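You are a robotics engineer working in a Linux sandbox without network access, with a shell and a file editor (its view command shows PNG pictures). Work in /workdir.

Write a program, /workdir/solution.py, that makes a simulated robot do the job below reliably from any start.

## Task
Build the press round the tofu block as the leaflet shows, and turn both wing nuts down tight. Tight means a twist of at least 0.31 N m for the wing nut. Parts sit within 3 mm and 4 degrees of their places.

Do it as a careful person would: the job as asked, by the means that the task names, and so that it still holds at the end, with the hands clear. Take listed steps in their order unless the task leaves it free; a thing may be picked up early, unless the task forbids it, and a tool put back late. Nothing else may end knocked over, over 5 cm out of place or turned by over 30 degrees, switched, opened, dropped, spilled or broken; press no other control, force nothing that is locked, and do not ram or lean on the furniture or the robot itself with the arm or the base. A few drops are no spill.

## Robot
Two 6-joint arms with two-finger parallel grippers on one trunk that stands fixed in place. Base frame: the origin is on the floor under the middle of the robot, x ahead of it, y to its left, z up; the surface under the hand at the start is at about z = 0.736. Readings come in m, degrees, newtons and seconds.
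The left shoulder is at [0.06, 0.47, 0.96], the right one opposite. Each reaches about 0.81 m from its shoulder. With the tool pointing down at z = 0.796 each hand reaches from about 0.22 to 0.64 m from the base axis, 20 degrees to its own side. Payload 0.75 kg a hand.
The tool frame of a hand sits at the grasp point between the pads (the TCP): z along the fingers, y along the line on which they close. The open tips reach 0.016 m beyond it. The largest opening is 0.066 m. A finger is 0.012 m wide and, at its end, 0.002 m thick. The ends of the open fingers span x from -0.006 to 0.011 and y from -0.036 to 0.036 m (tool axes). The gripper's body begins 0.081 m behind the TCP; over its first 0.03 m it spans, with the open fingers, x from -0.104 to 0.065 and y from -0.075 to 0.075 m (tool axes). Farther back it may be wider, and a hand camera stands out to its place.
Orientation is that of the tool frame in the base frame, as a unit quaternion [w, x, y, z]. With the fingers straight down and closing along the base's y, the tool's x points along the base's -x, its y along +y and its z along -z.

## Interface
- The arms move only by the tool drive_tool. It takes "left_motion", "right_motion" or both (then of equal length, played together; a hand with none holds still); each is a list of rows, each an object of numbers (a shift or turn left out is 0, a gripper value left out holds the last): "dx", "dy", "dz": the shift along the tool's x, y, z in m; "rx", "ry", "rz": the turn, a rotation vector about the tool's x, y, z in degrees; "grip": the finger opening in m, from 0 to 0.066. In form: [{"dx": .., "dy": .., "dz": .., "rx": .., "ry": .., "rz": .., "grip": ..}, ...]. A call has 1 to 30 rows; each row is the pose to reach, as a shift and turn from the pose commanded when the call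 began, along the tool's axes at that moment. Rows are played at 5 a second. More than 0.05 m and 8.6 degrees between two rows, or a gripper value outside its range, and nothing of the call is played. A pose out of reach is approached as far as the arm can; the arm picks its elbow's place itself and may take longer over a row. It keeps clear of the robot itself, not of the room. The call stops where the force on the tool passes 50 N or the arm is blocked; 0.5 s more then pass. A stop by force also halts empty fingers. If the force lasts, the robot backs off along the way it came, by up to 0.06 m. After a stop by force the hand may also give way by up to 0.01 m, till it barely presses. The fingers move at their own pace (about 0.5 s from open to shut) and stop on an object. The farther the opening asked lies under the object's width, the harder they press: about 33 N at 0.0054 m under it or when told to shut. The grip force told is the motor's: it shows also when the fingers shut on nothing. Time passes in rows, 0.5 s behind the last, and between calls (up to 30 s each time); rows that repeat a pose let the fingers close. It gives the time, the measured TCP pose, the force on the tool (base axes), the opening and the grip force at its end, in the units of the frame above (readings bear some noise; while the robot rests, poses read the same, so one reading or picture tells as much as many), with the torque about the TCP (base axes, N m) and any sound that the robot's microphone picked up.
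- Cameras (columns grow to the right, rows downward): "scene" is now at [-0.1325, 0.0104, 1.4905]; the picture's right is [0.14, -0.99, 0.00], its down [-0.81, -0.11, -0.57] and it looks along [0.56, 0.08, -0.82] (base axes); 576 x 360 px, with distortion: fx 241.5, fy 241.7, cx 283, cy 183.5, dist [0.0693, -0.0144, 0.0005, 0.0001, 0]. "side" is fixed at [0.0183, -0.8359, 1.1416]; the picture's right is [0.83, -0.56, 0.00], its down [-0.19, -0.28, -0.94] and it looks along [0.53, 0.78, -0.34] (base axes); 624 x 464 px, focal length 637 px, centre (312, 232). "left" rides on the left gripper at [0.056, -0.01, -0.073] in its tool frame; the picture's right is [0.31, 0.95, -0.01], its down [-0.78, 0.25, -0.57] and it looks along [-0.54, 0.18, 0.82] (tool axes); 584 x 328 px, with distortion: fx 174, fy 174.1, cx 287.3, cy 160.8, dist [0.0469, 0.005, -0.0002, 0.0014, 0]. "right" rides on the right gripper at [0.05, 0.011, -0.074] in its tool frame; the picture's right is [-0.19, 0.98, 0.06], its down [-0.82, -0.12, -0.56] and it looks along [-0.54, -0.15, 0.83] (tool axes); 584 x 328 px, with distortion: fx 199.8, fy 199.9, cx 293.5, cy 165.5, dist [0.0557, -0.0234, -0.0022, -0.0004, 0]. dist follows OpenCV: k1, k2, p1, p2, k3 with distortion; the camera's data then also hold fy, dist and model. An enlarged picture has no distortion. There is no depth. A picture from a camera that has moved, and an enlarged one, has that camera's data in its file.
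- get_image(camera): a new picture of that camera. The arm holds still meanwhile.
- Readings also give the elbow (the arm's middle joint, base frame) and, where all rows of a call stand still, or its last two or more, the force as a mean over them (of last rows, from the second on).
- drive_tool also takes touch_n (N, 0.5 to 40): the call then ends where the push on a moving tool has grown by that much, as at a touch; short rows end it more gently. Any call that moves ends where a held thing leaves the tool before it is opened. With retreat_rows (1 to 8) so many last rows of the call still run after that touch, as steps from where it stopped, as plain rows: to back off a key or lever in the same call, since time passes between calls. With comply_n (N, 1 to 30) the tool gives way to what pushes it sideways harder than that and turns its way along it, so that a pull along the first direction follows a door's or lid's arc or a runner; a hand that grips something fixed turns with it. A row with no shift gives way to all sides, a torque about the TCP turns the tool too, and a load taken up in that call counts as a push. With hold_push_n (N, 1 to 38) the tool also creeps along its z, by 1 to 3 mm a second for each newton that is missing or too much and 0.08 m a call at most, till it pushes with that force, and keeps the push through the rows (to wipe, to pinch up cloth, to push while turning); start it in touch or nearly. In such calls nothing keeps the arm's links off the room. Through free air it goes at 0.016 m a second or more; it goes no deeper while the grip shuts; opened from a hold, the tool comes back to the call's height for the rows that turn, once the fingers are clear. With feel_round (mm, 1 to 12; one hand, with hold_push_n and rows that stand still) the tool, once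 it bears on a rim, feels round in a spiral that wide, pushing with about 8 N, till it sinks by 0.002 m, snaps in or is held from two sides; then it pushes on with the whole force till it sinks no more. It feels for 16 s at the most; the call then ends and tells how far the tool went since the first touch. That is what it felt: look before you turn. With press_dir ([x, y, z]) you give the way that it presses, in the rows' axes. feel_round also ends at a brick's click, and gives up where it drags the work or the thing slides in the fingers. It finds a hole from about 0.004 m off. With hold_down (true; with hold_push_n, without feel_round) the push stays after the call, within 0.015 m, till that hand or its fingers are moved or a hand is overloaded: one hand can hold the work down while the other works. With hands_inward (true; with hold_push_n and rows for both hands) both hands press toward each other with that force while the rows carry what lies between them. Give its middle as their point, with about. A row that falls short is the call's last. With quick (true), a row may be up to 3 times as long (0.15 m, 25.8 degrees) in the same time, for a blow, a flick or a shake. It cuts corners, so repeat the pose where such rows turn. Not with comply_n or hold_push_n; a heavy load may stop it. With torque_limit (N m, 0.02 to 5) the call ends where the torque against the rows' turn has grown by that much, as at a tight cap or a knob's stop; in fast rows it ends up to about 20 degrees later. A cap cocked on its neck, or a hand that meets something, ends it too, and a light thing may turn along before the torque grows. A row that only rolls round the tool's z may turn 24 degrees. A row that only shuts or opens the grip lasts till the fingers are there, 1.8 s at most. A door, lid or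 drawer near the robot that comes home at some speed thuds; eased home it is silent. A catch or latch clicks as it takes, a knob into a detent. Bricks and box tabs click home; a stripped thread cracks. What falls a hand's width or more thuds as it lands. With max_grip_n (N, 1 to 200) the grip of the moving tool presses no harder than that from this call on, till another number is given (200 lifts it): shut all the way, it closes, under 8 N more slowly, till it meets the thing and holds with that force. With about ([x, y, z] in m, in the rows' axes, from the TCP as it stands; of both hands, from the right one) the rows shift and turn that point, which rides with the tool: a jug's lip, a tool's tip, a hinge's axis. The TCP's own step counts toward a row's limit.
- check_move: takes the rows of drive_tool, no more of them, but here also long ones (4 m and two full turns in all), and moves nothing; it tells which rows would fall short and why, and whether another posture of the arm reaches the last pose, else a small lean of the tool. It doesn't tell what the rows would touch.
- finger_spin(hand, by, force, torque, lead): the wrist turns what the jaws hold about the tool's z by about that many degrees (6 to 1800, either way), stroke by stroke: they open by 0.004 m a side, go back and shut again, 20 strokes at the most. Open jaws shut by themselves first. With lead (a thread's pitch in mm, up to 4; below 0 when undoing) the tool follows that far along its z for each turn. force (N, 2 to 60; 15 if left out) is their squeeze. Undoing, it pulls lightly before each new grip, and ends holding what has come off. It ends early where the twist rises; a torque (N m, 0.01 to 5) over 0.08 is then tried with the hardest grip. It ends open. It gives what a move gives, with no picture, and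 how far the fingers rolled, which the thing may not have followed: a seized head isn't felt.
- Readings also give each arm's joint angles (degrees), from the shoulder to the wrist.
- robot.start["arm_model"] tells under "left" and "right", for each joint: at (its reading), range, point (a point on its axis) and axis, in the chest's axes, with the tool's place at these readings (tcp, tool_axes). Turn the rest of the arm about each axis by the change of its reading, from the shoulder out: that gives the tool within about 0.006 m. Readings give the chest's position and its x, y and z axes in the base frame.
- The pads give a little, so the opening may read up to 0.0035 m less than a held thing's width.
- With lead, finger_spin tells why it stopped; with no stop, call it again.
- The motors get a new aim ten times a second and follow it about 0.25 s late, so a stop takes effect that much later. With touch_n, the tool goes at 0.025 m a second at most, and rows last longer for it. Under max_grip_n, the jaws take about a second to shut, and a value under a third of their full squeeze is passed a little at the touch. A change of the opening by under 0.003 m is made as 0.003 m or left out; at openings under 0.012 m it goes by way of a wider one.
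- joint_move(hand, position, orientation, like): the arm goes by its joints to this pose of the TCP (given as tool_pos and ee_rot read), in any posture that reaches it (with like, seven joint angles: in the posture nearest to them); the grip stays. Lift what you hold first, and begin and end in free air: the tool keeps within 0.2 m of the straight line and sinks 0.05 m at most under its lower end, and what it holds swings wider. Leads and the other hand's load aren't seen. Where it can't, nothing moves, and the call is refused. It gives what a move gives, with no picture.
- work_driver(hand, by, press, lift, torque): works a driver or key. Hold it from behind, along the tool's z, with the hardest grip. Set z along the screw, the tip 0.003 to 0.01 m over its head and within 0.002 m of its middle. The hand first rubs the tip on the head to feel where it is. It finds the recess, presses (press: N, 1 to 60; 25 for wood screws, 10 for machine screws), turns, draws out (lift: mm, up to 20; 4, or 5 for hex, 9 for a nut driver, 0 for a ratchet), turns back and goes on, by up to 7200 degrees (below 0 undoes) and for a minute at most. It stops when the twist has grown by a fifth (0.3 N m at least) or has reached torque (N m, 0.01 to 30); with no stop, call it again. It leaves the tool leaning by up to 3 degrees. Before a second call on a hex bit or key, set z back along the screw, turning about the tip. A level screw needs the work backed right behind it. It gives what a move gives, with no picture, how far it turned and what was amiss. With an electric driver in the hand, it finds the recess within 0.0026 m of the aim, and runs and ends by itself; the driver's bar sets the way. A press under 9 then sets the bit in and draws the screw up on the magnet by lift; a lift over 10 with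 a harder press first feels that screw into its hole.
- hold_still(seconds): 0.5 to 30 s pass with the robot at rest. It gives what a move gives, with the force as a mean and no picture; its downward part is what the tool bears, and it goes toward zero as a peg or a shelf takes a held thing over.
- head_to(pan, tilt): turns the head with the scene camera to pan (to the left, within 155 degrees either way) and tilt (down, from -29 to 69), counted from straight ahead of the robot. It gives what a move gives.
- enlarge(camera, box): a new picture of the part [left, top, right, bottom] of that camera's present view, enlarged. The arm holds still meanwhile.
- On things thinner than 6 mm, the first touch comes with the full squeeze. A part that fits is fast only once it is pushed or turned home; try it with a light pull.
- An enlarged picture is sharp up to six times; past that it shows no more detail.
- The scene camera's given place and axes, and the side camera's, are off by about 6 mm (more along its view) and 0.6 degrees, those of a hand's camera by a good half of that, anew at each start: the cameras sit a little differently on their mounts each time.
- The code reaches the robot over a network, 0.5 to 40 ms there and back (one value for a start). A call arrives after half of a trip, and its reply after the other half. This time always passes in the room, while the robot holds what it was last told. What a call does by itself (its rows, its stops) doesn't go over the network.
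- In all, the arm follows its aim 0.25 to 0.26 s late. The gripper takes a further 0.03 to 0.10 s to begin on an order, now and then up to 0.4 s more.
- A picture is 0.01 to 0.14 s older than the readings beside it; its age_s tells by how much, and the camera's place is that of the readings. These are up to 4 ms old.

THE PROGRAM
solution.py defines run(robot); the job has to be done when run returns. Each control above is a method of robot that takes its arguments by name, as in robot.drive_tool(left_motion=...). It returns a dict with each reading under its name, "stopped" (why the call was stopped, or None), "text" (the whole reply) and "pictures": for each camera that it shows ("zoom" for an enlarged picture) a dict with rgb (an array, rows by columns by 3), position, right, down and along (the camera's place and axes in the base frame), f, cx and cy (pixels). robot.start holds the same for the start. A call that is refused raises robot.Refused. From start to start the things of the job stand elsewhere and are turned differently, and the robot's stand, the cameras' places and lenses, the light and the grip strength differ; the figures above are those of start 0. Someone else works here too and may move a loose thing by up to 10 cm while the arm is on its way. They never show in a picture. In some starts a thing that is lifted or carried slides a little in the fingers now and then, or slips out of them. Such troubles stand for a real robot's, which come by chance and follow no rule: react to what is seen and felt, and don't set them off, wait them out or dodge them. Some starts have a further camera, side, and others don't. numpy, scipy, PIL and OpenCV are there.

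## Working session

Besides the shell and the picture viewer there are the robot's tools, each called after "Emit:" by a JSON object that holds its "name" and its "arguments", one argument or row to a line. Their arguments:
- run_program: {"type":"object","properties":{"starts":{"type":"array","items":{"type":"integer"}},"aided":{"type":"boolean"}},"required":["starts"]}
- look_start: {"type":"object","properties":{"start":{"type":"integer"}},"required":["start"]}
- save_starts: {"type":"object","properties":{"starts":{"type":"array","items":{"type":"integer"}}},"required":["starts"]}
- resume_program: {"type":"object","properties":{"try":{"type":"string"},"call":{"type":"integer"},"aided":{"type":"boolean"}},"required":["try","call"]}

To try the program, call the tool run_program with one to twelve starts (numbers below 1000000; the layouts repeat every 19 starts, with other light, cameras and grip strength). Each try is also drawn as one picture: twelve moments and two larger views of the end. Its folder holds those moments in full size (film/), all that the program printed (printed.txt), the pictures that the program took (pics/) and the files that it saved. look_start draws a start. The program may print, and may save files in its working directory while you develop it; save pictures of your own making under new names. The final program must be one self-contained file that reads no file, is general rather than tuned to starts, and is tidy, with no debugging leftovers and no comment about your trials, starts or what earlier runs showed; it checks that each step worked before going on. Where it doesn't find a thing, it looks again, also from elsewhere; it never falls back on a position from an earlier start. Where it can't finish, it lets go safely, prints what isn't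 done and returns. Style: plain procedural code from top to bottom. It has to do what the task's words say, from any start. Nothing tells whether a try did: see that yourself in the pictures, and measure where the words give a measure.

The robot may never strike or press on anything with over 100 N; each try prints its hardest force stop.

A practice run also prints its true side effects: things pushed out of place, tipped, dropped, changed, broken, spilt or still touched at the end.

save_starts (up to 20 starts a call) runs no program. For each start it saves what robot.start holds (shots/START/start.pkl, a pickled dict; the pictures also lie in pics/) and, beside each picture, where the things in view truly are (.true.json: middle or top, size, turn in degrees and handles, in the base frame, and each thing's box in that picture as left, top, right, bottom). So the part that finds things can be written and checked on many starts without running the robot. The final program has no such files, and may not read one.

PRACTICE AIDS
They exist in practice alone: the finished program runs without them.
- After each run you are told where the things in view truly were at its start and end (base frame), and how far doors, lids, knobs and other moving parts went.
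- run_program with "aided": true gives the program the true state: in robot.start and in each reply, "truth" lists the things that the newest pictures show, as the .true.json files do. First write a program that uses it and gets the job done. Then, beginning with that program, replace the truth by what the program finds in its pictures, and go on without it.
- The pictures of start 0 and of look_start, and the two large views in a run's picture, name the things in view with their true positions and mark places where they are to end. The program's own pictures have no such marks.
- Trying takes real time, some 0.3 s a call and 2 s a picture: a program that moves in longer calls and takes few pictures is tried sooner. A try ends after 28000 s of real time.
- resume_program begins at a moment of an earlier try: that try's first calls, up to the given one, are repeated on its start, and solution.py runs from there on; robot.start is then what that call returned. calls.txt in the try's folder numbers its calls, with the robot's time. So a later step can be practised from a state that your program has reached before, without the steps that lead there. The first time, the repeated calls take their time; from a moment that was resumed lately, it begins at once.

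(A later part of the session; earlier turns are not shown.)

```bash
cd /workdir && cat src/d_search.py src/e_kinematics.py src/f_motion.py
```

```text
# ---------------------------------------------------------------- searching for parts

def covered_by(view, bodies):
    """The pixels that these bodies cover."""
    mask = np.zeros(view["valid"].shape, np.uint8)
    for body in bodies:
        for solid in body["shape"]["solids"]:
            pixels, depth = project(view, carry_points(body["pose"], solid["corners"]))
            if (depth > 0.005).sum() > 2:
                cv2.fillConvexPoly(mask, cv2.convexHull(pixels[depth > 0.005].round().astype(np.int32)), 1)
    return cv2.dilate(mask, np.ones((3, 3), np.uint8)) > 0


def values_at(view, image, points):
    pixels = (project(view, points)[0] + 0.5).clip(0, np.array(image.shape[::-1]) - 1).astype(int)
    return image[pixels[..., 1], pixels[..., 0]]


def likely_poses(view, shape, rest, area, known):
    """Poses in which the shape's outline would suit the colours in the view, with their scores.

    rest is how it lies and how high, area is (x from, x to, y from, y to), and known bodies may hide it.
    """
    bisector = shape["face1"] + shape["face2"]
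    paint = shape["paint"][0]
    usable = np.flatnonzero(bisector.any(1) & (shape["paint"] == paint) & (shape["trust"] == 1))
    some = np.random.default_rng(0).permutation(usable)[:140]
    radius = np.linalg.norm(shape["core"][some], axis=1).max()
    step = np.clip(radius / 8, 2 * MM, 4 * MM)
    edge = shape["core"][some] + shape["radius"][some, None] * bisector[some]
    inner, outer = edge - 0.5 * step * bisector[some], edge + 0.8 * step * bisector[some]
    covered = covered_by(view, known + view.get("hiding", []))
    fresh = view["paints"][..., paint] * view["valid"] * ~covered
    painted, bare = fresh + 0.55 * covered, 1 - fresh
    places = np.mgrid[area[0]:area[1]:step, area[2]:area[3]:step, 0:1].reshape(3, -1).T
    middle = carry_points(rest, inner.mean(0))
    places = places[values_at(view, cv2.dilate(fresh, np.ones((15, 15), np.uint8)), places + middle * Z) > 0.4]
    poses, scores = [], []
    for yaw in np.arange(0, np.pi if abs(rest[2, 2]) > 0.9 else 2 * np.pi, step / radius):
        pose = turn(Z * yaw) @ shift(-middle * [1, 1, 0]) @ rest
        cover = values_at(view, painted, places[:, None] + carry_points(pose, inner[:14])).mean(1)
        best = np.argsort(-cover)[:400]
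        spots = places[best[cover[best] > 0.45]][:, None]
        inside, outside = spots + carry_points(pose, inner), spots + carry_points(pose, outer)
        sight = (inside - view["pose"][:3, 3]) @ pose[:3, :3]
        rim = (sight * shape["face1"][some]).sum(2) * (sight * shape["face2"][some]).sum(2) < 0
        suits = values_at(view, painted, inside) * (0.3 + 0.7 * values_at(view, bare, outside))
        score = (suits * rim).sum(1) / (rim.sum(1) + 1)
        for best in np.argsort(-score)[:12]:
            poses.append(shift(spots[best, 0]) @ pose)
            scores.append(score[best])
    return [(scores[i], poses[i]) for i in np.argsort(scores)[::-1] if scores[i] > 0.35]


def same_place(pose, other, radius):
    turned = np.sqrt(max(0, 1 - (pose[:3, 0] @ other[:3, 0]) ** 2)) + length(pose[:3, 2] - other[:3, 2])
    return length(pose[:3, 3] - other[:3, 3]) + turned * radius < 0.1 * radius + 9 * MM


def search(views, shape, rests, area, known, tries=6):
    """The bodies of this shape that the views seem to show, the likeliest first."""
    guesses = [guess for view in views for rest in rests for guess in likely_poses(view, shape, rest, area, known)]
    radius = np.linalg.norm(shape["core"], axis=1).max()
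    tried, found = [], []
    for score, pose in sorted(guesses, key=lambda guess: -guess[0]):
        if len(tried) < tries and not any(same_place(pose, other, radius) for other in tried):
            tried.append(pose)
            body = dict(shape=shape, pose=pose)
            fit(views, [body], [sliding(body, 3 * MM, 4 * MM / radius)], known)
            body["merit"] = 0.75 * body["match"] + 0.25 * score
            found.append(body)
    return sorted(found, key=lambda body: -body["merit"])


# ---------------------------------------------------------------- the arms' kinematics
# Joints, in radians and with the same sense on both sides: waist, shoulder, elbow, forearm roll, wrist, hand roll.

UPPER_ARM, UPPER_ARM_LEAN, FOREARM, HAND = 0.30585, 11.22 * DEG, 0.3, 0.2
JOINT_AXES = np.array([Z, Y, Y, Z, Y, Z])
LOWEST = np.array([-150, -60, 26, -100, 14, -168]) * DEG
HIGHEST = np.array([150, 69, 150, 100, 120, 168]) * DEG
TABLE = 0.736
MIDDLE = np.array([0.45, 0, TABLE])


def solve_joints(arm, poses):
    """The joints that give these tool poses. Out of reach, the elbow comes out below its limit."""
    axes = poses[..., :3, :3]
    wrist = poses[..., :3, 3] - HAND * axes[..., 2] - arm["shoulder"]
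    span = np.linalg.norm(wrist, axis=-1)
    waist = np.arctan2(wrist[..., 1], wrist[..., 0])
    bend = np.arccos(np.clip((span ** 2 - UPPER_ARM ** 2 - FOREARM ** 2) / (2 * UPPER_ARM * FOREARM), -1, 1))
    upper = np.arccos(wrist[..., 2] / span) - np.arctan2(FOREARM * np.sin(bend), UPPER_ARM + FOREARM * np.cos(bend))
    forearm = Rotation.from_euler("ZY", np.stack([waist, upper + bend], -1)).as_matrix()
    rest = np.swapaxes(forearm, -1, -2) @ axes
    return np.stack([waist, upper - UPPER_ARM_LEAN, bend + UPPER_ARM_LEAN, np.arctan2(rest[..., 1, 2], rest[..., 0, 2]),
                     np.arccos(np.clip(rest[..., 2, 2], -1, 1)), np.arctan2(rest[..., 2, 1], -rest[..., 2, 0])], -1)


def arm_frames(arm, joints):
    """The frame behind each joint, and last the tool's."""
    elbow = UPPER_ARM * (np.sin(UPPER_ARM_LEAN) * X + np.cos(UPPER_ARM_LEAN) * Z)
    frames = [shift(arm["shoulder"])]
    for link, axis, angle in zip((0, 0, elbow, FOREARM * Z, 0, 0), JOINT_AXES, joints):
        frames.append(frames[-1] @ shift(link) @ turn(axis * angle))
    return np.array(frames[1:] + [frames[-1] @ shift(HAND * Z)])


def within_limits(joints):
    return ((joints > LOWEST) & (joints < HIGHEST)).all(-1)


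# ---------------------------------------------------------------- where a hand truly is
# An arm's error is a shift and turn of the whole arm, a stretch of the room, a shift of the tool, the joints' offsets,
# a wobble of two wrist joints, and a remainder that holds only near the present pose. A Kalman filter follows it.

WHOLE, STRETCH, TOOL, OFFSETS, WOBBLE, LOCAL = slice(6), 6, slice(7, 10), slice(10, 16), slice(16, 20), slice(20, 26)
ERROR_SPREAD = np.r_[[10 * MM] * 3, [0.6 * DEG] * 3, 0.015, [0.8 * MM] * 3, np.r_[0.7, 0.4, 0.3, 2.2, 2.4, 1.8] * DEG,
                     [0.15 * DEG] * 4, [0.35 * MM] * 3, [0.07 * DEG] * 3]


def joint_offsets(error, joints):
    offsets = error[OFFSETS] + 0 * joints
    offsets[..., 3:5] += error[WOBBLE][:2] * np.sin(joints[..., 3:5]) + error[WOBBLE][2:] * np.cos(joints[..., 3:5])
    return offsets


def stretched(poses, factor):
    poses = np.array(poses)
    poses[..., :3, 3] = MIDDLE + (poses[..., :3, 3] - MIDDLE) * factor
    return poses


def true_pose(arm, joints, change=0):
    """Where the tool is when the joints read so."""
    error = arm["error"] + change
    pose = stretched(arm_frames(arm, joints + joint_offsets(error, joints))[-1], 1 + error[STRETCH])
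    return twist(error[WHOLE], MIDDLE) @ pose @ shift(error[TOOL]) @ twist(error[LOCAL], 0 * Z)


def hand_pose(arm):
    return true_pose(arm, arm["joints"])


def joints_for(arm, poses):
    """What the joints must read for the tool to be truly at these poses."""
    error = arm["error"]
    poses = inverse(twist(error[WHOLE], MIDDLE)) @ poses @ inverse(shift(error[TOOL]) @ twist(error[LOCAL], 0 * Z))
    joints = solve_joints(arm, stretched(poses, 1 / (1 + error[STRETCH])))
    return joints - joint_offsets(error, joints - error[OFFSETS])


def error_effects(arm, joints):
    pose = true_pose(arm, joints)
    return np.array([difference(pose, true_pose(arm, joints, 1e-5 * way)) for way in np.eye(len(ERROR_SPREAD))]).T / 1e-5


def learn_error(arm, joints, pose, doubt):
    """Takes in that the tool was seen at this pose, with that doubt left, while the joints read so."""
    effects = error_effects(arm, joints)
    expected = effects @ arm["doubt"] @ effects.T
    gain = np.linalg.solve(expected, effects @ arm["doubt"]).T
    for _ in range(2):
        arm["error"] = arm["error"] + gain @ difference(true_pose(arm, joints), pose)
    arm["doubt"] = arm["doubt"] - gain @ (expected - doubt) @ gain.T


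def forget_error(arm, which, factor=1.0):
    arm["error"][which] = 0
    arm["doubt"][which, :] = arm["doubt"][:, which] = 0
    own = np.arange(len(ERROR_SPREAD))[which]
    arm["doubt"][own, own] = (factor * ERROR_SPREAD[which]) ** 2


# ---------------------------------------------------------------- moving the arms
# A joint comes to rest short of its command, by an amount that depends on the way it went. The command leads by that.

SIDES = ("left", "right")
OPEN = 0.066


def new_arm(start, side):
    model = start["arm_model"][side]
    chest = shift(start["chest position"])
    chest[:3, :3] = np.transpose(start["chest axes"])
    tool = shift(model["tcp"])
    tool[:3, :3] = Rotation.from_matrix(np.transpose(model["tool_axes"])).as_matrix()
    arm = dict(side=side, shoulder=carry_points(chest, model["point"][1]), error=0 * ERROR_SPREAD,
               doubt=np.diag(ERROR_SPREAD ** 2), mount=inverse(chest @ tool) @ camera_pose(start["pictures"][side]),
               learned=np.zeros((2, 6)), grip=OPEN, held=None)
    note_readings(arm, start)
    return arm


def note_readings(arm, reply):
    side = arm["side"]
    arm["angles"] = reply[side + "_joint angles"]
    sense = -1 if side == "left" else 1
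    joints = np.delete(arm["angles"], 2) * [sense, 1, 1, sense, 1, sense] * DEG
    frames = arm_frames(arm, joints)
    place = frames[-1, :3, 3]
    rates = np.cross(np.einsum("nij,nj->ni", frames[:-1, :3, :3], JOINT_AXES), place - frames[:-1, :3, 3]).T
    arm["joints"] = joints + np.linalg.pinv(rates) @ (reply[side + "_tool_pos"] - place)
    arm["opening"] = reply[side + "_width"]
    arm["twist"] = float(frames[-1, :3, 2] @ reply[side + "_ft_torque"])


def leads(arm, joints):
    """By how much the command must lead each joint when it falls (first row) and when it grows (second row)."""
    forearm = FOREARM * np.sin(joints[1] + joints[2])
    radius = UPPER_ARM * np.sin(joints[1] + UPPER_ARM_LEAN) + forearm
    usual = [[-0.3, -4.2 * radius, -3.3 * forearm, -0.07, -0.3, -0.2], [0.3, -0.45, -0.1, 0.07, -0.15, 0.2]]
    return np.array(usual) * DEG + arm["learned"]


def take_command(cell, arm):
    """Commands the arm to stay where it is, so that its command is known."""
    arm["command"] = arm["joints"] + leads(arm, arm["joints"]).mean(0)
    pose = arm_frames(arm, arm["command"])[-1]
    orientation = np.roll(Rotation.from_matrix(pose[:3, :3]).as_quat(), 1)
    note_readings(arm, cell["robot"].joint_move(hand=arm["side"], position=pose[:3, 3].tolist(),
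                                                orientation=orientation.tolist(), like=arm["angles"]))


def play(cell, tracks, **options):
    """Plays rows of joint commands, given as (arm, rows) for one arm or both. Gives why it was stopped, if it was."""
    for first in range(0, len(tracks[0][1]), 30):
        motions = {}
        for arm, commands in tracks:
            origin = inverse(arm_frames(arm, arm["command"])[-1])
            motions[arm["side"] + "_motion"] = rows = []
            for command in commands[first:first + 30]:
                step = origin @ arm_frames(arm, command)[-1]
                values = np.r_[step[:3, 3], turn_vector(step) / DEG, arm["grip"]]
                rows.append(dict(zip(("dx", "dy", "dz", "rx", "ry", "rz", "grip"), values.tolist())))
                arm["command"] = command
        reply = cell["robot"].drive_tool(**motions, **options)
        for arm in cell["arms"]:
            note_readings(arm, reply)
        stopped = reply["stopped"] or ("out of reach" in reply["text"] and "out of reach")
        if stopped:
            for arm in cell["arms"]:
                take_command(cell, arm)
            return stopped
    return None


def row_counts(arm, path, pace):
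    """How many rows each leg of a joint path takes at so many metres a row."""
    poses = [arm_frames(arm, joints)[-1] for joints in path]
    steps = np.array([difference(a, b) for a, b in zip(poses, poses[1:])])
    turns = np.linalg.norm(steps[:, 3:], axis=1) / min(7.5 * DEG, pace / 0.12)
    return np.maximum(np.linalg.norm(steps[:, :3], axis=1) / pace, turns) + 1e-6


def follow(cell, paths, pace, learn=True, **options):
    """Moves through joint readings, given as (arm, path) for one arm or both, easing in and out."""
    legs = len(paths[0][1])
    marks = np.linspace(0, legs, legs * int(np.ceil(16 / legs)) + 1)
    fine = [interpolate(marks, np.arange(legs + 1), np.r_[[arm["joints"]], path]) for arm, path in paths]
    counts = np.max([row_counts(arm, path, pace) for (arm, _), path in zip(paths, fine)], 0)
    rows = int(counts.sum() + 3)
    speeds = np.minimum(np.minimum(np.arange(rows), np.arange(rows)[::-1]) + 1, 3)
    progress = np.r_[0, np.cumsum(speeds)] / speeds.sum() * counts.sum()
    tracks, ways = [], []
    for (arm, _), path in zip(paths, fine):
        aims = interpolate(progress, np.r_[0, np.cumsum(counts)], path)
        commands, way = [arm["command"]], np.zeros(6)
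        for before, aim in zip(aims, aims[1:]):
            way = np.where(abs(aim - before) > 1e-7, np.sign(aim - before), way)
            commands.append(np.where(way == 0, commands[-1], aim + np.choose(way > 0, leads(arm, aim))))
        tracks.append((arm, commands[1:] + commands[-1:] * 2))
        ways.append(way)
    stopped = play(cell, tracks, **options)
    if learn and not stopped:
        for (arm, _), path, way in zip(paths, fine, ways):
            short = np.clip(path[-1] - arm["joints"], -DEG, DEG) * (way != 0)
            gain = 0.3 + np.r_[0.4, 0.4, 0.3, 0, 0, 0.15] * [way < 0, way > 0]
            arm["learned"] = np.clip(arm["learned"] + gain * short, -2 * DEG, 2 * DEG)
    return stopped


def straight_path(arm, goal):
    pose = hand_pose(arm)
    path = joints_for(arm, np.array([between(pose, goal, share) for share in np.linspace(0, 1, 9)[1:]]))
    path[:, 5] = np.unwrap(np.r_[arm["joints"][5], path[:, 5]])[1:]
    return np.clip(path, LOWEST - 0.7 * DEG, HIGHEST + 0.7 * DEG)


def move_straight(cell, arm, goal, pace, **options):
    return follow(cell, [(arm, straight_path(arm, goal))], pace, **options)


def set_grip(cell, arm, opening, force=200):
    """Moves the fingers and waits till they are at rest."""
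    arm["grip"] = float(np.clip(opening, 0, OPEN))
    for _ in range(8):
        before = arm["opening"]
        play(cell, [(arm, [arm["command"]] * 4)], max_grip_n=force)
        if force > 10 or abs(arm["opening"] - before) < 0.3 * MM:
            return


def weighed_misses(pose, goal, points):
    """How far points that ride with the tool are from their goals; height and slant count less than the rest."""
    shifts = (carry_points(goal, points) - carry_points(pose, points)) * [1, 1, 0.3]
    return np.r_[shifts.ravel() / np.sqrt(len(points)), 0.02 * difference(pose, goal)[3:]]


def step_to(cell, arm, goal, points, learn=True):
    """A short, exact move of points that ride with the tool. Stiff joints stay still where the wrist can make up."""
    joints = joints_for(arm, goal)
    joints[5] = arm["joints"][5] + wrap(joints[5] - arm["joints"][5])
    limited = np.clip(joints, LOWEST - 0.7 * DEG, HIGHEST + 0.7 * DEG)
    still = abs(limited - arm["joints"]) < np.r_[0.12, 0.07, 0.7, 0, 0, 0] * DEG
    free = ~still & (limited == joints)
    joints = np.where(still, arm["joints"], limited)
    misses = [weighed_misses(true_pose(arm, joints + 1e-5 * way), goal, points) for way in np.eye(7, 6)]
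    joints[free] += np.linalg.lstsq((misses[6] - np.array(misses[:6])[free]).T / 1e-5, misses[6])[0]
    return follow(cell, [(arm, [joints])], 4 * MM, learn)
```

```bash
cd /workdir && cat src/g_look.py src/h_plan.py
```

```text
# ---------------------------------------------------------------- looking

PART_COUNTS = {"tofu": 1, "wide side": 2, "plate": 1, "narrow side": 2, "bar": 1, "wide end": 2, "narrow end": 2,
               "collar": 2, "nut": 2}
WORK_AREA = (0.24, 0.8, -0.6, 0.6)
UPPER_ARM_SHAPE, FOREARM_SHAPE = box_shape((-35, -45, 0), (95, 45, 335)), box_shape((-32, -35, -310), (32, 35, 25))


def hand_body(arm, margin=1.5 * MM):
    return dict(shape=gripper_shape(arm["opening"], arm["mount"][:3, 3]), pose=hand_pose(arm), margin=margin)


def finger_body(arm):
    body = hand_body(arm, 0.8 * MM)
    body["shape"]["solids"] = body["shape"]["solids"][:4]
    return body


def arm_bodies(cell):
    bodies = []
    for arm in cell["arms"]:
        frames = twist(arm["error"][WHOLE], MIDDLE) @ arm_frames(arm, arm["joints"])
        bodies += [hand_body(arm, 3 * MM), dict(shape=UPPER_ARM_SHAPE, pose=frames[1]),
                   dict(shape=FOREARM_SHAPE, pose=frames[3])]
    return bodies


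def enlarged(cell, name, pose, points):
    """An enlarged picture in which that camera, at that pose, shows these points."""
    picture = cell["robot"].start["pictures"][name]
    whole = np.array(picture["rgb"].shape[1::-1])
    pixels = project(dict(pose=pose, f=picture["f"], centre=(picture["cx"], picture["cy"])), points)[0]
    size = whole * np.clip((np.ptp(pixels, axis=0) / whole).max(), 1 / 6, 0.98)
    corner = np.clip((pixels.min(0) + pixels.max(0) - size) / 2, 0, whole - size)
    return cell["robot"].enlarge(camera=name, box=np.r_[corner, corner + size].astype(int).tolist())["pictures"]["zoom"]


def scene_view(cell, points):
    scene = cell["scene"]
    view = make_view(enlarged(cell, "scene", scene["pose"], points), scene["grey"], scene["pose"])
    view["hiding"] = arm_bodies(cell)
    return view


def hand_view(cell, arm, points=None):
    side, pose = arm["side"], hand_pose(arm) @ arm["mount"]
    if points is None:
        picture = cell["robot"].get_image(camera=side)["pictures"][side]
    else:
        picture = enlarged(cell, side, pose, points)
    view = make_view(picture, arm["grey"], pose)
    view.update(hiding=[finger_body(arm)], joints=arm["joints"])
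    return view


def table_views(cell):
    near, far = WORK_AREA[:2]
    return [scene_view(cell, box_corners((near, y - 0.3, TABLE), (far, y + 0.3, TABLE + 0.03))) for y in (-0.3, 0, 0.3)]


def fit_hand(arm, own_views, other_views, bodies, freedoms, others=()):
    """A fit in which the hand may be elsewhere than thought. Gives the tool's pose and the doubt about it."""
    joints = own_views[0]["joints"]
    tool = dict(pose=true_pose(arm, joints))
    riders = [tool] + [body for body in bodies if body is arm["held"]]
    for view in own_views:
        view["pose"], view["hiding"][0]["pose"] = tool["pose"] @ arm["mount"], tool["pose"]
        riders += [view, view["hiding"][0]]
    effects = error_effects(arm, joints)
    free = freedom(riders, tool["pose"][:3, 3], effects @ arm["doubt"] @ effects.T)
    fit(own_views + other_views, bodies, [free] + freedoms, others)
    return tool["pose"], free["doubt"]


def resize(cell, size):
    cell.update(size=size, shapes=part_shapes(size))
    for part in cell["parts"]:
        part["shape"] = cell["shapes"][part["kind"]]


def find_base(cell, views):
    """Finds the base; how far off it seems tells the size of all the parts."""
    eye = cell["scene"]["pose"][:3, 3]
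    found = []
    for size in np.arange(0.93, 1.14, 0.05) * MM:
        for base in search(views[1:2], part_shapes(size)["base"], [shift(Z * TABLE)], WORK_AREA, [], 1):
            fit(views, [base], [freedom([base], base["pose"][:3, 3], [0.02, 0.01, 0.02, 0, 0, DEG])])
            factor = (eye[2] - TABLE) / (eye[2] - base["pose"][2, 3])
            base["pose"][:3, 3] = eye + (base["pose"][:3, 3] - eye) * factor
            found.append(dict(base, kind="base", size=size * factor))
    cell["base"] = max(found, key=lambda base: base["match"], default=dict(match=0))
    if cell["base"]["match"] < 0.7:
        raise Failed("the base was not found")
    cell["parts"] = [cell["base"]]
    resize(cell, cell["base"]["size"])


def find_parts(cell, views):
    for kind, count in PART_COUNTS.items():
        for _ in range(count):
            rest = shift(Z * (TABLE + 4 * MM * (kind == "tofu")))
            found = search(views, cell["shapes"][kind], [rest], WORK_AREA, cell["parts"])
            if found and found[0]["match"] > 0.75:
                cell["parts"].append(dict(found[0], kind=kind))


def find_dish(cell):
    """Finds the dish under the tofu, and its size."""
    tofu = parts_of(cell, "tofu")[0]
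    view = scene_view(cell, centre_of(tofu) + ring_ways(8) * 0.11)
    pose = shift(Z * (TABLE - tofu["pose"][2, 3])) @ tofu["pose"]
    dishes = [dict(kind="dish", shape=finished(dish_shape(), size), pose=pose) for size in np.arange(0.93, 1.13, 0.02) * MM]
    for dish in dishes:
        fit([view], [dish], [sliding(dish, 8 * MM, DEG)], cell["parts"])
    cell["parts"].append(max(dishes, key=lambda dish: dish["match"]))


def parts_of(cell, kind):
    return [part for part in cell["parts"] if part["kind"] == kind]


def lookout_joints(arm):
    """High poses from which a hand's camera sees its side of the table."""
    outward = np.sign(arm["shoulder"][1])
    poses = []
    for x, y, tilt, aside, roll in ((0.42, 0.33, 0, 0, -130), (0.58, 0.33, 15, 15, -60), (0.52, 0.18, 20, -20, 0),
                                    (0.42, 0.08, 25, 15, 70), (0.36, 0.17, 0, -10, 140)):
        bearing = np.arctan2(outward * y - arm["shoulder"][1], x - arm["shoulder"][0])
        poses.append(level_pose((x, outward * y, TABLE + 0.21), bearing) @ turn(np.r_[aside, -tilt, 0] * DEG)
                     @ turn(Y * np.pi) @ turn(-Z * outward * roll * DEG))
    return joints_for(arm, np.array(poses))


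def relearn(arm, sightings, stretch):
    forget_error(arm, slice(None))
    forget_error(arm, STRETCH, stretch)
    for view, free in sightings:
        tool = view["pose"] @ inverse(arm["mount"])
        learn_error(arm, view["joints"], tool, free["doubt"])
        forget_error(arm, LOCAL)


def calibrate(cell, scene_views):
    """Finds where the cameras truly sit, how the arms err, and how large the parts truly are."""
    parts, sightings = cell["parts"], []
    for arm in cell["arms"]:
        views = []
        for joints in lookout_joints(arm):
            follow(cell, [(arm, [joints])], 0.045)
            views.append(hand_view(cell, arm))
        park(cell)
        on_tool = [dict(view, pose=arm["mount"], hiding=[]) for view in views]
        fit(on_tool, [dict(finger_body(arm), pose=np.eye(4), margin=0)],
            [freedom(on_tool, arm["mount"][:3, 3], [3 * MM] * 3 + [0.25 * DEG] * 3)])
        arm["mount"] = on_tool[0]["pose"]
        good = []
        for least, view in itertools.product((0.7, 0.55, 0.45), views):
            if not among(view, good):
                tool, doubt = fit_hand(arm, [view], [], parts, [])
                if view["match"] > least:
                    learn_error(arm, view["joints"], tool, doubt)
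                    forget_error(arm, LOCAL, 4)
                    good.append(view)
        if len(good) < 3:
            raise Failed(f"the {arm['side']} hand's camera did not find the parts")
        sightings.append([(view, freedom([view] + view["hiding"], view["hiding"][0]["pose"][:3, 3],
                                         [2 * MM] * 3 + [0.5 * DEG] * 3)) for view in good])
    head = freedom(scene_views + [cell["scene"]], cell["base"]["pose"][:3, 3], [2 * MM] * 3 + [0.6 * DEG] * 3)
    fit(scene_views + [view for own in sightings for view, _ in own], parts,
        [head] + [free for own in sightings for _, free in own] + [sliding(part, 2 * MM, 2 * DEG) for part in parts[1:]],
        rounds=4, guess=False)
    for arm, own in zip(cell["arms"], sightings):
        relearn(arm, own, 1)
    factor = 1 / (1 + np.mean([arm["error"][STRETCH] for arm in cell["arms"]]))
    for thing in parts + scene_views + [cell["scene"]] + [view for own in sightings for view, _ in own]:
        thing["pose"] = stretched(thing["pose"], factor)
    resize(cell, cell["size"] * factor)
    for arm, own in zip(cell["arms"], sightings):
        relearn(arm, own, 0.2)


def survey(robot):
    start = robot.start
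    cell = dict(robot=robot, arms=[new_arm(start, side) for side in SIDES], parts=[], built=[], fixtures=[])
    for arm in cell["arms"]:
        arm["grey"] = table_grey(start["pictures"][arm["side"]], TABLE)
        take_command(cell, arm)
    follow(cell, [(arm, [parked_joints(arm)]) for arm in cell["arms"]], 0.045)
    robot.head_to(pan=0, tilt=50)
    picture = robot.get_image(camera="scene")["pictures"]["scene"]
    cell["scene"] = dict(pose=camera_pose(picture), grey=table_grey(picture, TABLE))
    views = table_views(cell)
    find_base(cell, views)
    find_parts(cell, views)
    calibrate(cell, views)
    find_dish(cell)
    robot_frame = twist(np.mean([arm["error"][WHOLE] for arm in cell["arms"]], 0), MIDDLE)
    cell["front"] = carry_points(robot_frame, (0.225, 0, TABLE)) * [1, 1, 0] + Z * TABLE
    cell["fixtures"] = [dict(shape=box_shape((-400, -700, 0), (5, 700, 15)), pose=shift(cell["front"]))]
    return cell


def centre_of(body):
    return carry_points(body["pose"], Z * body["shape"]["top"] / 2)


def look(cell, arm, target, spread, axes=np.eye(3), about=None):
    """Fits the hand, the target and the parts round it to new pictures. Tells whether the target was there.

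    spread is how far the target may have shifted and turned, along these axes and about that point.
    """
    middle, base = centre_of(target), cell["base"]
    radius = max(target["shape"]["span"] + 0.03, 0.06)
    frame = middle + ring_ways(8) * radius
    own = [hand_view(cell, arm)] + ([hand_view(cell, arm, middle + ring_ways(8) * 0.045)] if radius < 0.07 else [])
    scene = scene_view(cell, np.r_[frame + Z * 0.02, frame - Z * 0.06])
    near = [part for part in cell["parts"] if length(centre_of(part) - middle) < 0.15 + part["shape"]["span"]]
    before = [part["pose"] for part in cell["parts"]]
    freedoms = [sliding(part, 0.5 * MM, 0.4 * DEG) for part in near if not among(part, [target, base])]
    press = spread if target is base else [1.5 * MM, 1.5 * MM, 0, 0, 0, 0.6 * DEG]
    freedoms.append(freedom([base] + cell["built"], base["pose"][:3, 3], press))
    if target is not base:
        freedoms.append(freedom([target], middle if about is None else about, spread, axes))
    tool, doubt = fit_hand(arm, own, [scene], near, freedoms, [part for part in cell["parts"] if not among(part, near)])
    found = target["match"] > 0.65 and target["seen"] > 12
    for part, pose in zip(cell["parts"], before):
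        if not found or (part["match"] < 0.6 and not among(part, [base] + cell["built"])):
            part["pose"] = pose
    if found:
        learn_error(arm, arm["joints"], tool, doubt)
    return found


# ---------------------------------------------------------------- choosing grips and ways

HOVER = 0.035
# Ways to pinch a part, in mm: turns of the closing line, width, places along and across that line, heights of the
# fingertips, top of the faces.
PINCHES = {"tofu": [([0], 50, 0, (0, 10, 20, 32, 44), (12, 18, 24), 38)],
           "dish": [([90], 3, 71, (0, 12, 24), (6, 7.5), 12), ([0], 3, 39, (0, 28, 56), (6, 7.5), 12)],
           "narrow side": [([0], 12, 0, (0, 20, 40, 52), (7, 11), 20)],
           "wide end": [([0], 12, 0, (0, 10, 20, 47), (26, 32), 40)],
           "wide side": [([0], 12, 0, (0, 20, 40, 52), (25, 30), 40)],
           "narrow end": [([0], 12, 0, (0, 10, 20, 47), (7, 11), 20)],
           "plate": [([0], 24, 0, (0, 14, 27), (17, 22, 25), 33)],
           "bar": [([0], 28, 0, (0, 20, 45, 80, 108), (5, 9, 12), 18)],
           "collar": [(range(0, 180, 15), 21, 0, (0,), (4, 6), 10)],
           "nut": [([0], 16, 0, (0,), (4, 6), 10), ([0], 4, 0, (16,), (11,), 20), ([90], 42, 0, (0,), (11,), 20)]}
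TILTS, LEANS = (0, 12, 24, 34, 42, 48), (0, 7, 15, 22, 29, 36)
SAFE_OFFSET = {"tofu": 12, "plate": 25, "nut": 8}


def both_signs(values):
    return sorted({sign * value for value in values for sign in (-1, 1)})


def combinations(*choices):
    return np.array(list(itertools.product(*choices)), float).T


def pinch_poses(tips, spin, tilt, lean, flip):
    """Tool poses with the fingertips at these points, tilted about the closing line and leaning across it."""
    poses = np.tile(np.eye(4), (len(spin), 1, 1))
    poses[:, :3, :3] = (Rotation.from_euler("ZYX", np.c_[spin, 180 + tilt, lean] * DEG)
                        * Rotation.from_rotvec(np.outer(flip * DEG, Z))).as_matrix()
    poses[:, :3, 3] = tips
    return poses @ shift(-np.r_[2.7, 0, TIP] * MM)


def grips_on(part):
    """Poses of the tool in the part's frame with their widths and costs. A board that is pinched askew settles square."""
    kind, size = part["kind"], part["shape"]["size"]
    families, safe = [], SAFE_OFFSET.get(kind, 45)
    for spins, width, aside, places, heights, top in PINCHES[kind]:
        leans = (0,) if kind in ("collar", "nut") else LEANS
        side, place, tilt, lean, spin, height, flip = combinations(
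            *(both_signs(values) for values in ((aside,), places, TILTS, leans)), spins, heights, (0, 180))
        tips = Rotation.from_rotvec(np.outer(spin * DEG, Z)).apply(np.c_[place, side, height]) * size
        depth = top - height - width / 2 * abs(np.tan(lean * DEG)) * np.cos(tilt * DEG) + 5 * abs(np.sin(tilt * DEG))
        cost = (0.6 * (tilt / 45) ** 2 + (lean / 10) ** 2 + np.minimum((place / safe) ** 2, 1.5)
                + 0.05 * (height - heights[0]) + 6 * ramp(depth, 6, 1) ** 2)
        families.append(subset(dict(
            pose=pinch_poses(tips, spin, tilt, lean, flip), width=width * size + 0 * cost, cost=cost,
            settled=pinch_poses(tips, spin, tilt, lean * (width > BOARD), flip), square=abs(lean) < 10,
            balanced=(abs(place) < 1.2 * safe) & (side == 0)), depth > 1))
    return {name: np.concatenate([family[name] for family in families]) for name in families[0]}


def subset(grips, which):
    return {name: values[which] for name, values in grips.items()}


def obstacles(cell, *but):
    return [body for body in cell["parts"] + cell["fixtures"] if not among(body, but)]


def reach_costs(arm, poses):
    joints = joints_for(arm, poses)
    costs = (ramp(joints[..., 2], 55 * DEG, 26 * DEG) ** 2 + ramp(joints[..., 4], 35 * DEG, 14 * DEG) ** 2
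             + ramp(abs(joints[..., 5]), 150 * DEG, 168 * DEG) + 0.5 * ramp(joints[..., 1], 66 * DEG, 69 * DEG))
    return np.where(within_limits(joints), costs, np.inf)


def hand_costs(arm, poses, openings, bodies, wanted, hover=HOVER):
    """How hard it is for the arm to come down to these poses with the wanted room round its hand; inf if it can't."""
    costs = np.maximum(reach_costs(arm, poses), reach_costs(arm, shift(Z * hover) @ poses))
    openings = np.broadcast_to(np.minimum(openings, OPEN), costs.shape)
    for opening in np.unique(openings[np.isfinite(costs)]):
        own = np.flatnonzero((openings == opening) & np.isfinite(costs))
        shape = gripper_shape(opening, arm["mount"][:3, 3])
        room = np.minimum(gaps(shape, poses[own], bodies, wanted), 3 * (lowest(shape, poses[own]) - TABLE))
        costs[own] += np.where(room > 0, 4 * ramp(room, wanted, 0) ** 2, np.inf)
    return costs


def pick_options(cell, arm, part, grips):
    """The grips by which the arm can take the part, each with its opening, the best first."""
    bodies = obstacles(cell, part) if part["kind"] == "dish" else obstacles(cell)
    openings = np.minimum(grips["width"] + np.c_[[26, 16, 8]] * MM, OPEN).clip(0.013)
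    costs = np.array([hand_costs(arm, part["pose"] @ grips["pose"], opening, bodies, 7 * MM) for opening in openings])
    grips = dict(grips, cost=grips["cost"] + costs.min(0), opening=np.choose(costs.argmin(0), openings))
    return subset(grips, np.argsort(grips["cost"])[:np.isfinite(grips["cost"]).sum()])


def place_costs(cell, arm, part, aims, grips):
    """For each aim (a pose for the part, how far above it must hover, a cost) and grip, how hard it is to get there."""
    return np.array([aim["cost"] + hand_costs(arm, aim["pose"] @ grips["settled"], grips["width"] + 4 * MM,
                                              obstacles(cell, part), 5 * MM, aim["hover"]) for aim in aims])


def placing_grips(cell, arm, part, aims, grips):
    grips = subset(grips, grips["square"] & grips["balanced"])
    _, firsts, same = np.unique(grips["settled"], axis=0, return_index=True, return_inverse=True)
    grips["cost"] = grips["cost"] + place_costs(cell, arm, part, aims, subset(grips, firsts)).min(0)[same.ravel()]
    return subset(grips, np.argsort(grips["cost"])[:np.isfinite(grips["cost"]).sum()])


def free_motions(cell, group, keep_clear=()):
    """Motions over the table that would leave these parts at a free spot."""
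    origin = group[0]["pose"][:3, 3]
    places = np.mgrid[0.28:0.66:0.025, -0.55:0.56:0.025, 0:1].reshape(3, -1).T + Z * origin[2]
    turns = [turn(Z * yaw * DEG, origin) for yaw in range(-90, 91, 15)]
    motions = np.array([shift(place - origin) @ yaw for place in places if length(place - origin) < 0.3 for yaw in turns])
    for part in group:
        spots = motions @ part["pose"]
        far = (spots[:, 0, :3] @ part["shape"]["corners"].T).max(1) + spots[:, 0, 3]
        motions = motions[(far < 0.68) & (gaps(part["shape"], spots, obstacles(cell, *group) + list(keep_clear)) > 0.02)]
    return motions


def slide_track(origin, motions):
    """The motions on the way to these, for a slide in which the origin goes straight."""
    start = shift(origin)
    return np.array([[twist(whole * share, origin) for share in np.linspace(0, 1, 9)[1:]]
                     for whole in (difference(start, motion @ start) for motion in motions)]).reshape(-1, 8, 4, 4)


def staging_plan(cell, group, motions, onward):
    """The best way to give the parts one of these motions, by sliding or by carrying; onward is what each costs."""
    best = dict(cost=np.inf)
    origin, others = group[0]["pose"][:3, 3], obstacles(cell, *group)
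    costs = onward + 3 * np.linalg.norm((motions @ np.r_[origin, 1])[:, :3] - origin, axis=1) + 0.5 * (1 - motions[:, 0, 0])
    good = np.argsort(costs)[:600]
    tracks, costs = slide_track(origin, motions[good]), costs[good]
    slides = np.ones(len(good), bool)
    for part in group:
        room = gaps(part["shape"], tracks.reshape(-1, 4, 4) @ part["pose"], others).reshape(-1, 8)
        slides &= room.min(1, initial=1) > min(8 * MM, gaps(part["shape"], [part["pose"]], others)[0])
    for part, arm in itertools.product(group if len(good) else [], cell["arms"]):
        options = pick_options(cell, arm, part, grips_on(part))
        for grip in (subset(options, number) for number in range(min(len(options["cost"]), 60))):
            tool = part["pose"] @ grip["pose"]
            carried = 0.7 if grip["balanced"] and len(group) == 1 else np.inf
            totals = grip["cost"] + costs + np.where(slides, 0, carried)
            few = np.argsort(totals + reach_costs(arm, tracks[:, -1] @ tool))[:8]
            if totals[few].min() < best["cost"]:
                on_way = hand_costs(arm, tracks[few].reshape(-1, 4, 4) @ tool, grip["opening"], others, 7 * MM).reshape(-1, 8)
                totals = totals[few] + np.where(slides[few], on_way.max(1), on_way[:, -1])
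                if totals.min() < best["cost"]:
                    choice = few[totals.argmin()]
                    best = dict(cost=totals.min(), arm=arm, part=part, grip=grip, group=group, slide=slides[choice],
                                track=tracks[choice] @ part["pose"])
    return best


def plan_transfer(cell, part, aims):
    """How to take the part: straight to one of its aims, or first to a spot where it can be gripped better."""
    group = [part] + [dish for dish in parts_of(cell, "dish")
                      if part["kind"] == "tofu" and length((dish["pose"] - part["pose"])[:3, 3]) < 0.035]
    grips, motions = grips_on(part), free_motions(cell, group)
    best, onward = dict(cost=np.inf), np.full(len(motions), np.inf)
    for arm in cell["arms"]:
        placing = placing_grips(cell, arm, part, aims, grips)
        options = pick_options(cell, arm, part, placing) if len(placing["cost"]) else placing
        if len(options["cost"]) and options["cost"][0] < best["cost"]:
            best = dict(cost=options["cost"][0], arm=arm, part=part, grip=subset(options, 0))
        for pose, cost in zip(placing["pose"][:12], placing["cost"]):
            onward = np.minimum(onward, cost + reach_costs(arm, motions @ part["pose"] @ pose))
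    onward += 2 if part["kind"] == "tofu" else 1.2
    if best["cost"] > onward.min(initial=np.inf):
        best = min(best, staging_plan(cell, group, motions, onward), key=lambda plan: plan["cost"])
    return best


def raised(arm, joints, level):
    """The joints with the tool lifted to that height over the table, drawn in where the reach needs it."""
    pose = shift(Z * max(0, TABLE + level - true_pose(arm, joints)[2, 3])) @ arm_frames(arm, joints)[-1]
    wrist = carry_points(pose, -HAND * Z) - arm["shoulder"]
    excess = max(0, length(wrist[:2]) - np.sqrt(0.601 ** 2 - wrist[2] ** 2))
    return np.clip(solve_joints(arm, shift(-unit(wrist * [1, 1, 0]) * excess) @ pose), LOWEST, HIGHEST)


def clear_path(cell, arm, goal):
    """The lowest way to these joints on which the hand and its load keep clear of everything."""
    hand = gripper_shape(max(arm["opening"], arm["grip"]), arm["mount"][:3, 3])
    loads = [(hand, np.eye(4))] + ([(arm["held"]["shape"], arm["hold"])] if arm["held"] else [])
    bodies = obstacles(cell, arm["held"])
    for level in np.arange(0.03, 0.31, 0.03):
        path = [raised(arm, arm["joints"], level), raised(arm, goal, level), goal]
        poses = np.array([true_pose(arm, joints) for joints in np.linspace(path[0], path[1], 30)])
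        if all(min(gaps(shape, poses @ hold, bodies).min(), lowest(shape, poses @ hold).min() - TABLE) > 0.014
               for shape, hold in loads):
            break
    return path


def travel(cell, arm, goal):
    stopped = follow(cell, [(arm, clear_path(cell, arm, goal))], 0.02 if arm["held"] else 0.03)
    forget_error(arm, LOCAL)
    return stopped


def parked_joints(arm):
    return solve_joints(arm, shift((0.26, 0.62 * np.sign(arm["shoulder"][1]), TABLE + 0.28)) @ turn(Y * np.pi))


def park(cell, *but):
    """Takes the arms out of the head's view and out of each other's way."""
    for arm in cell["arms"]:
        if not among(arm, but) and length(arm["joints"] - parked_joints(arm)) > 10 * DEG:
            travel(cell, arm, parked_joints(arm))
```

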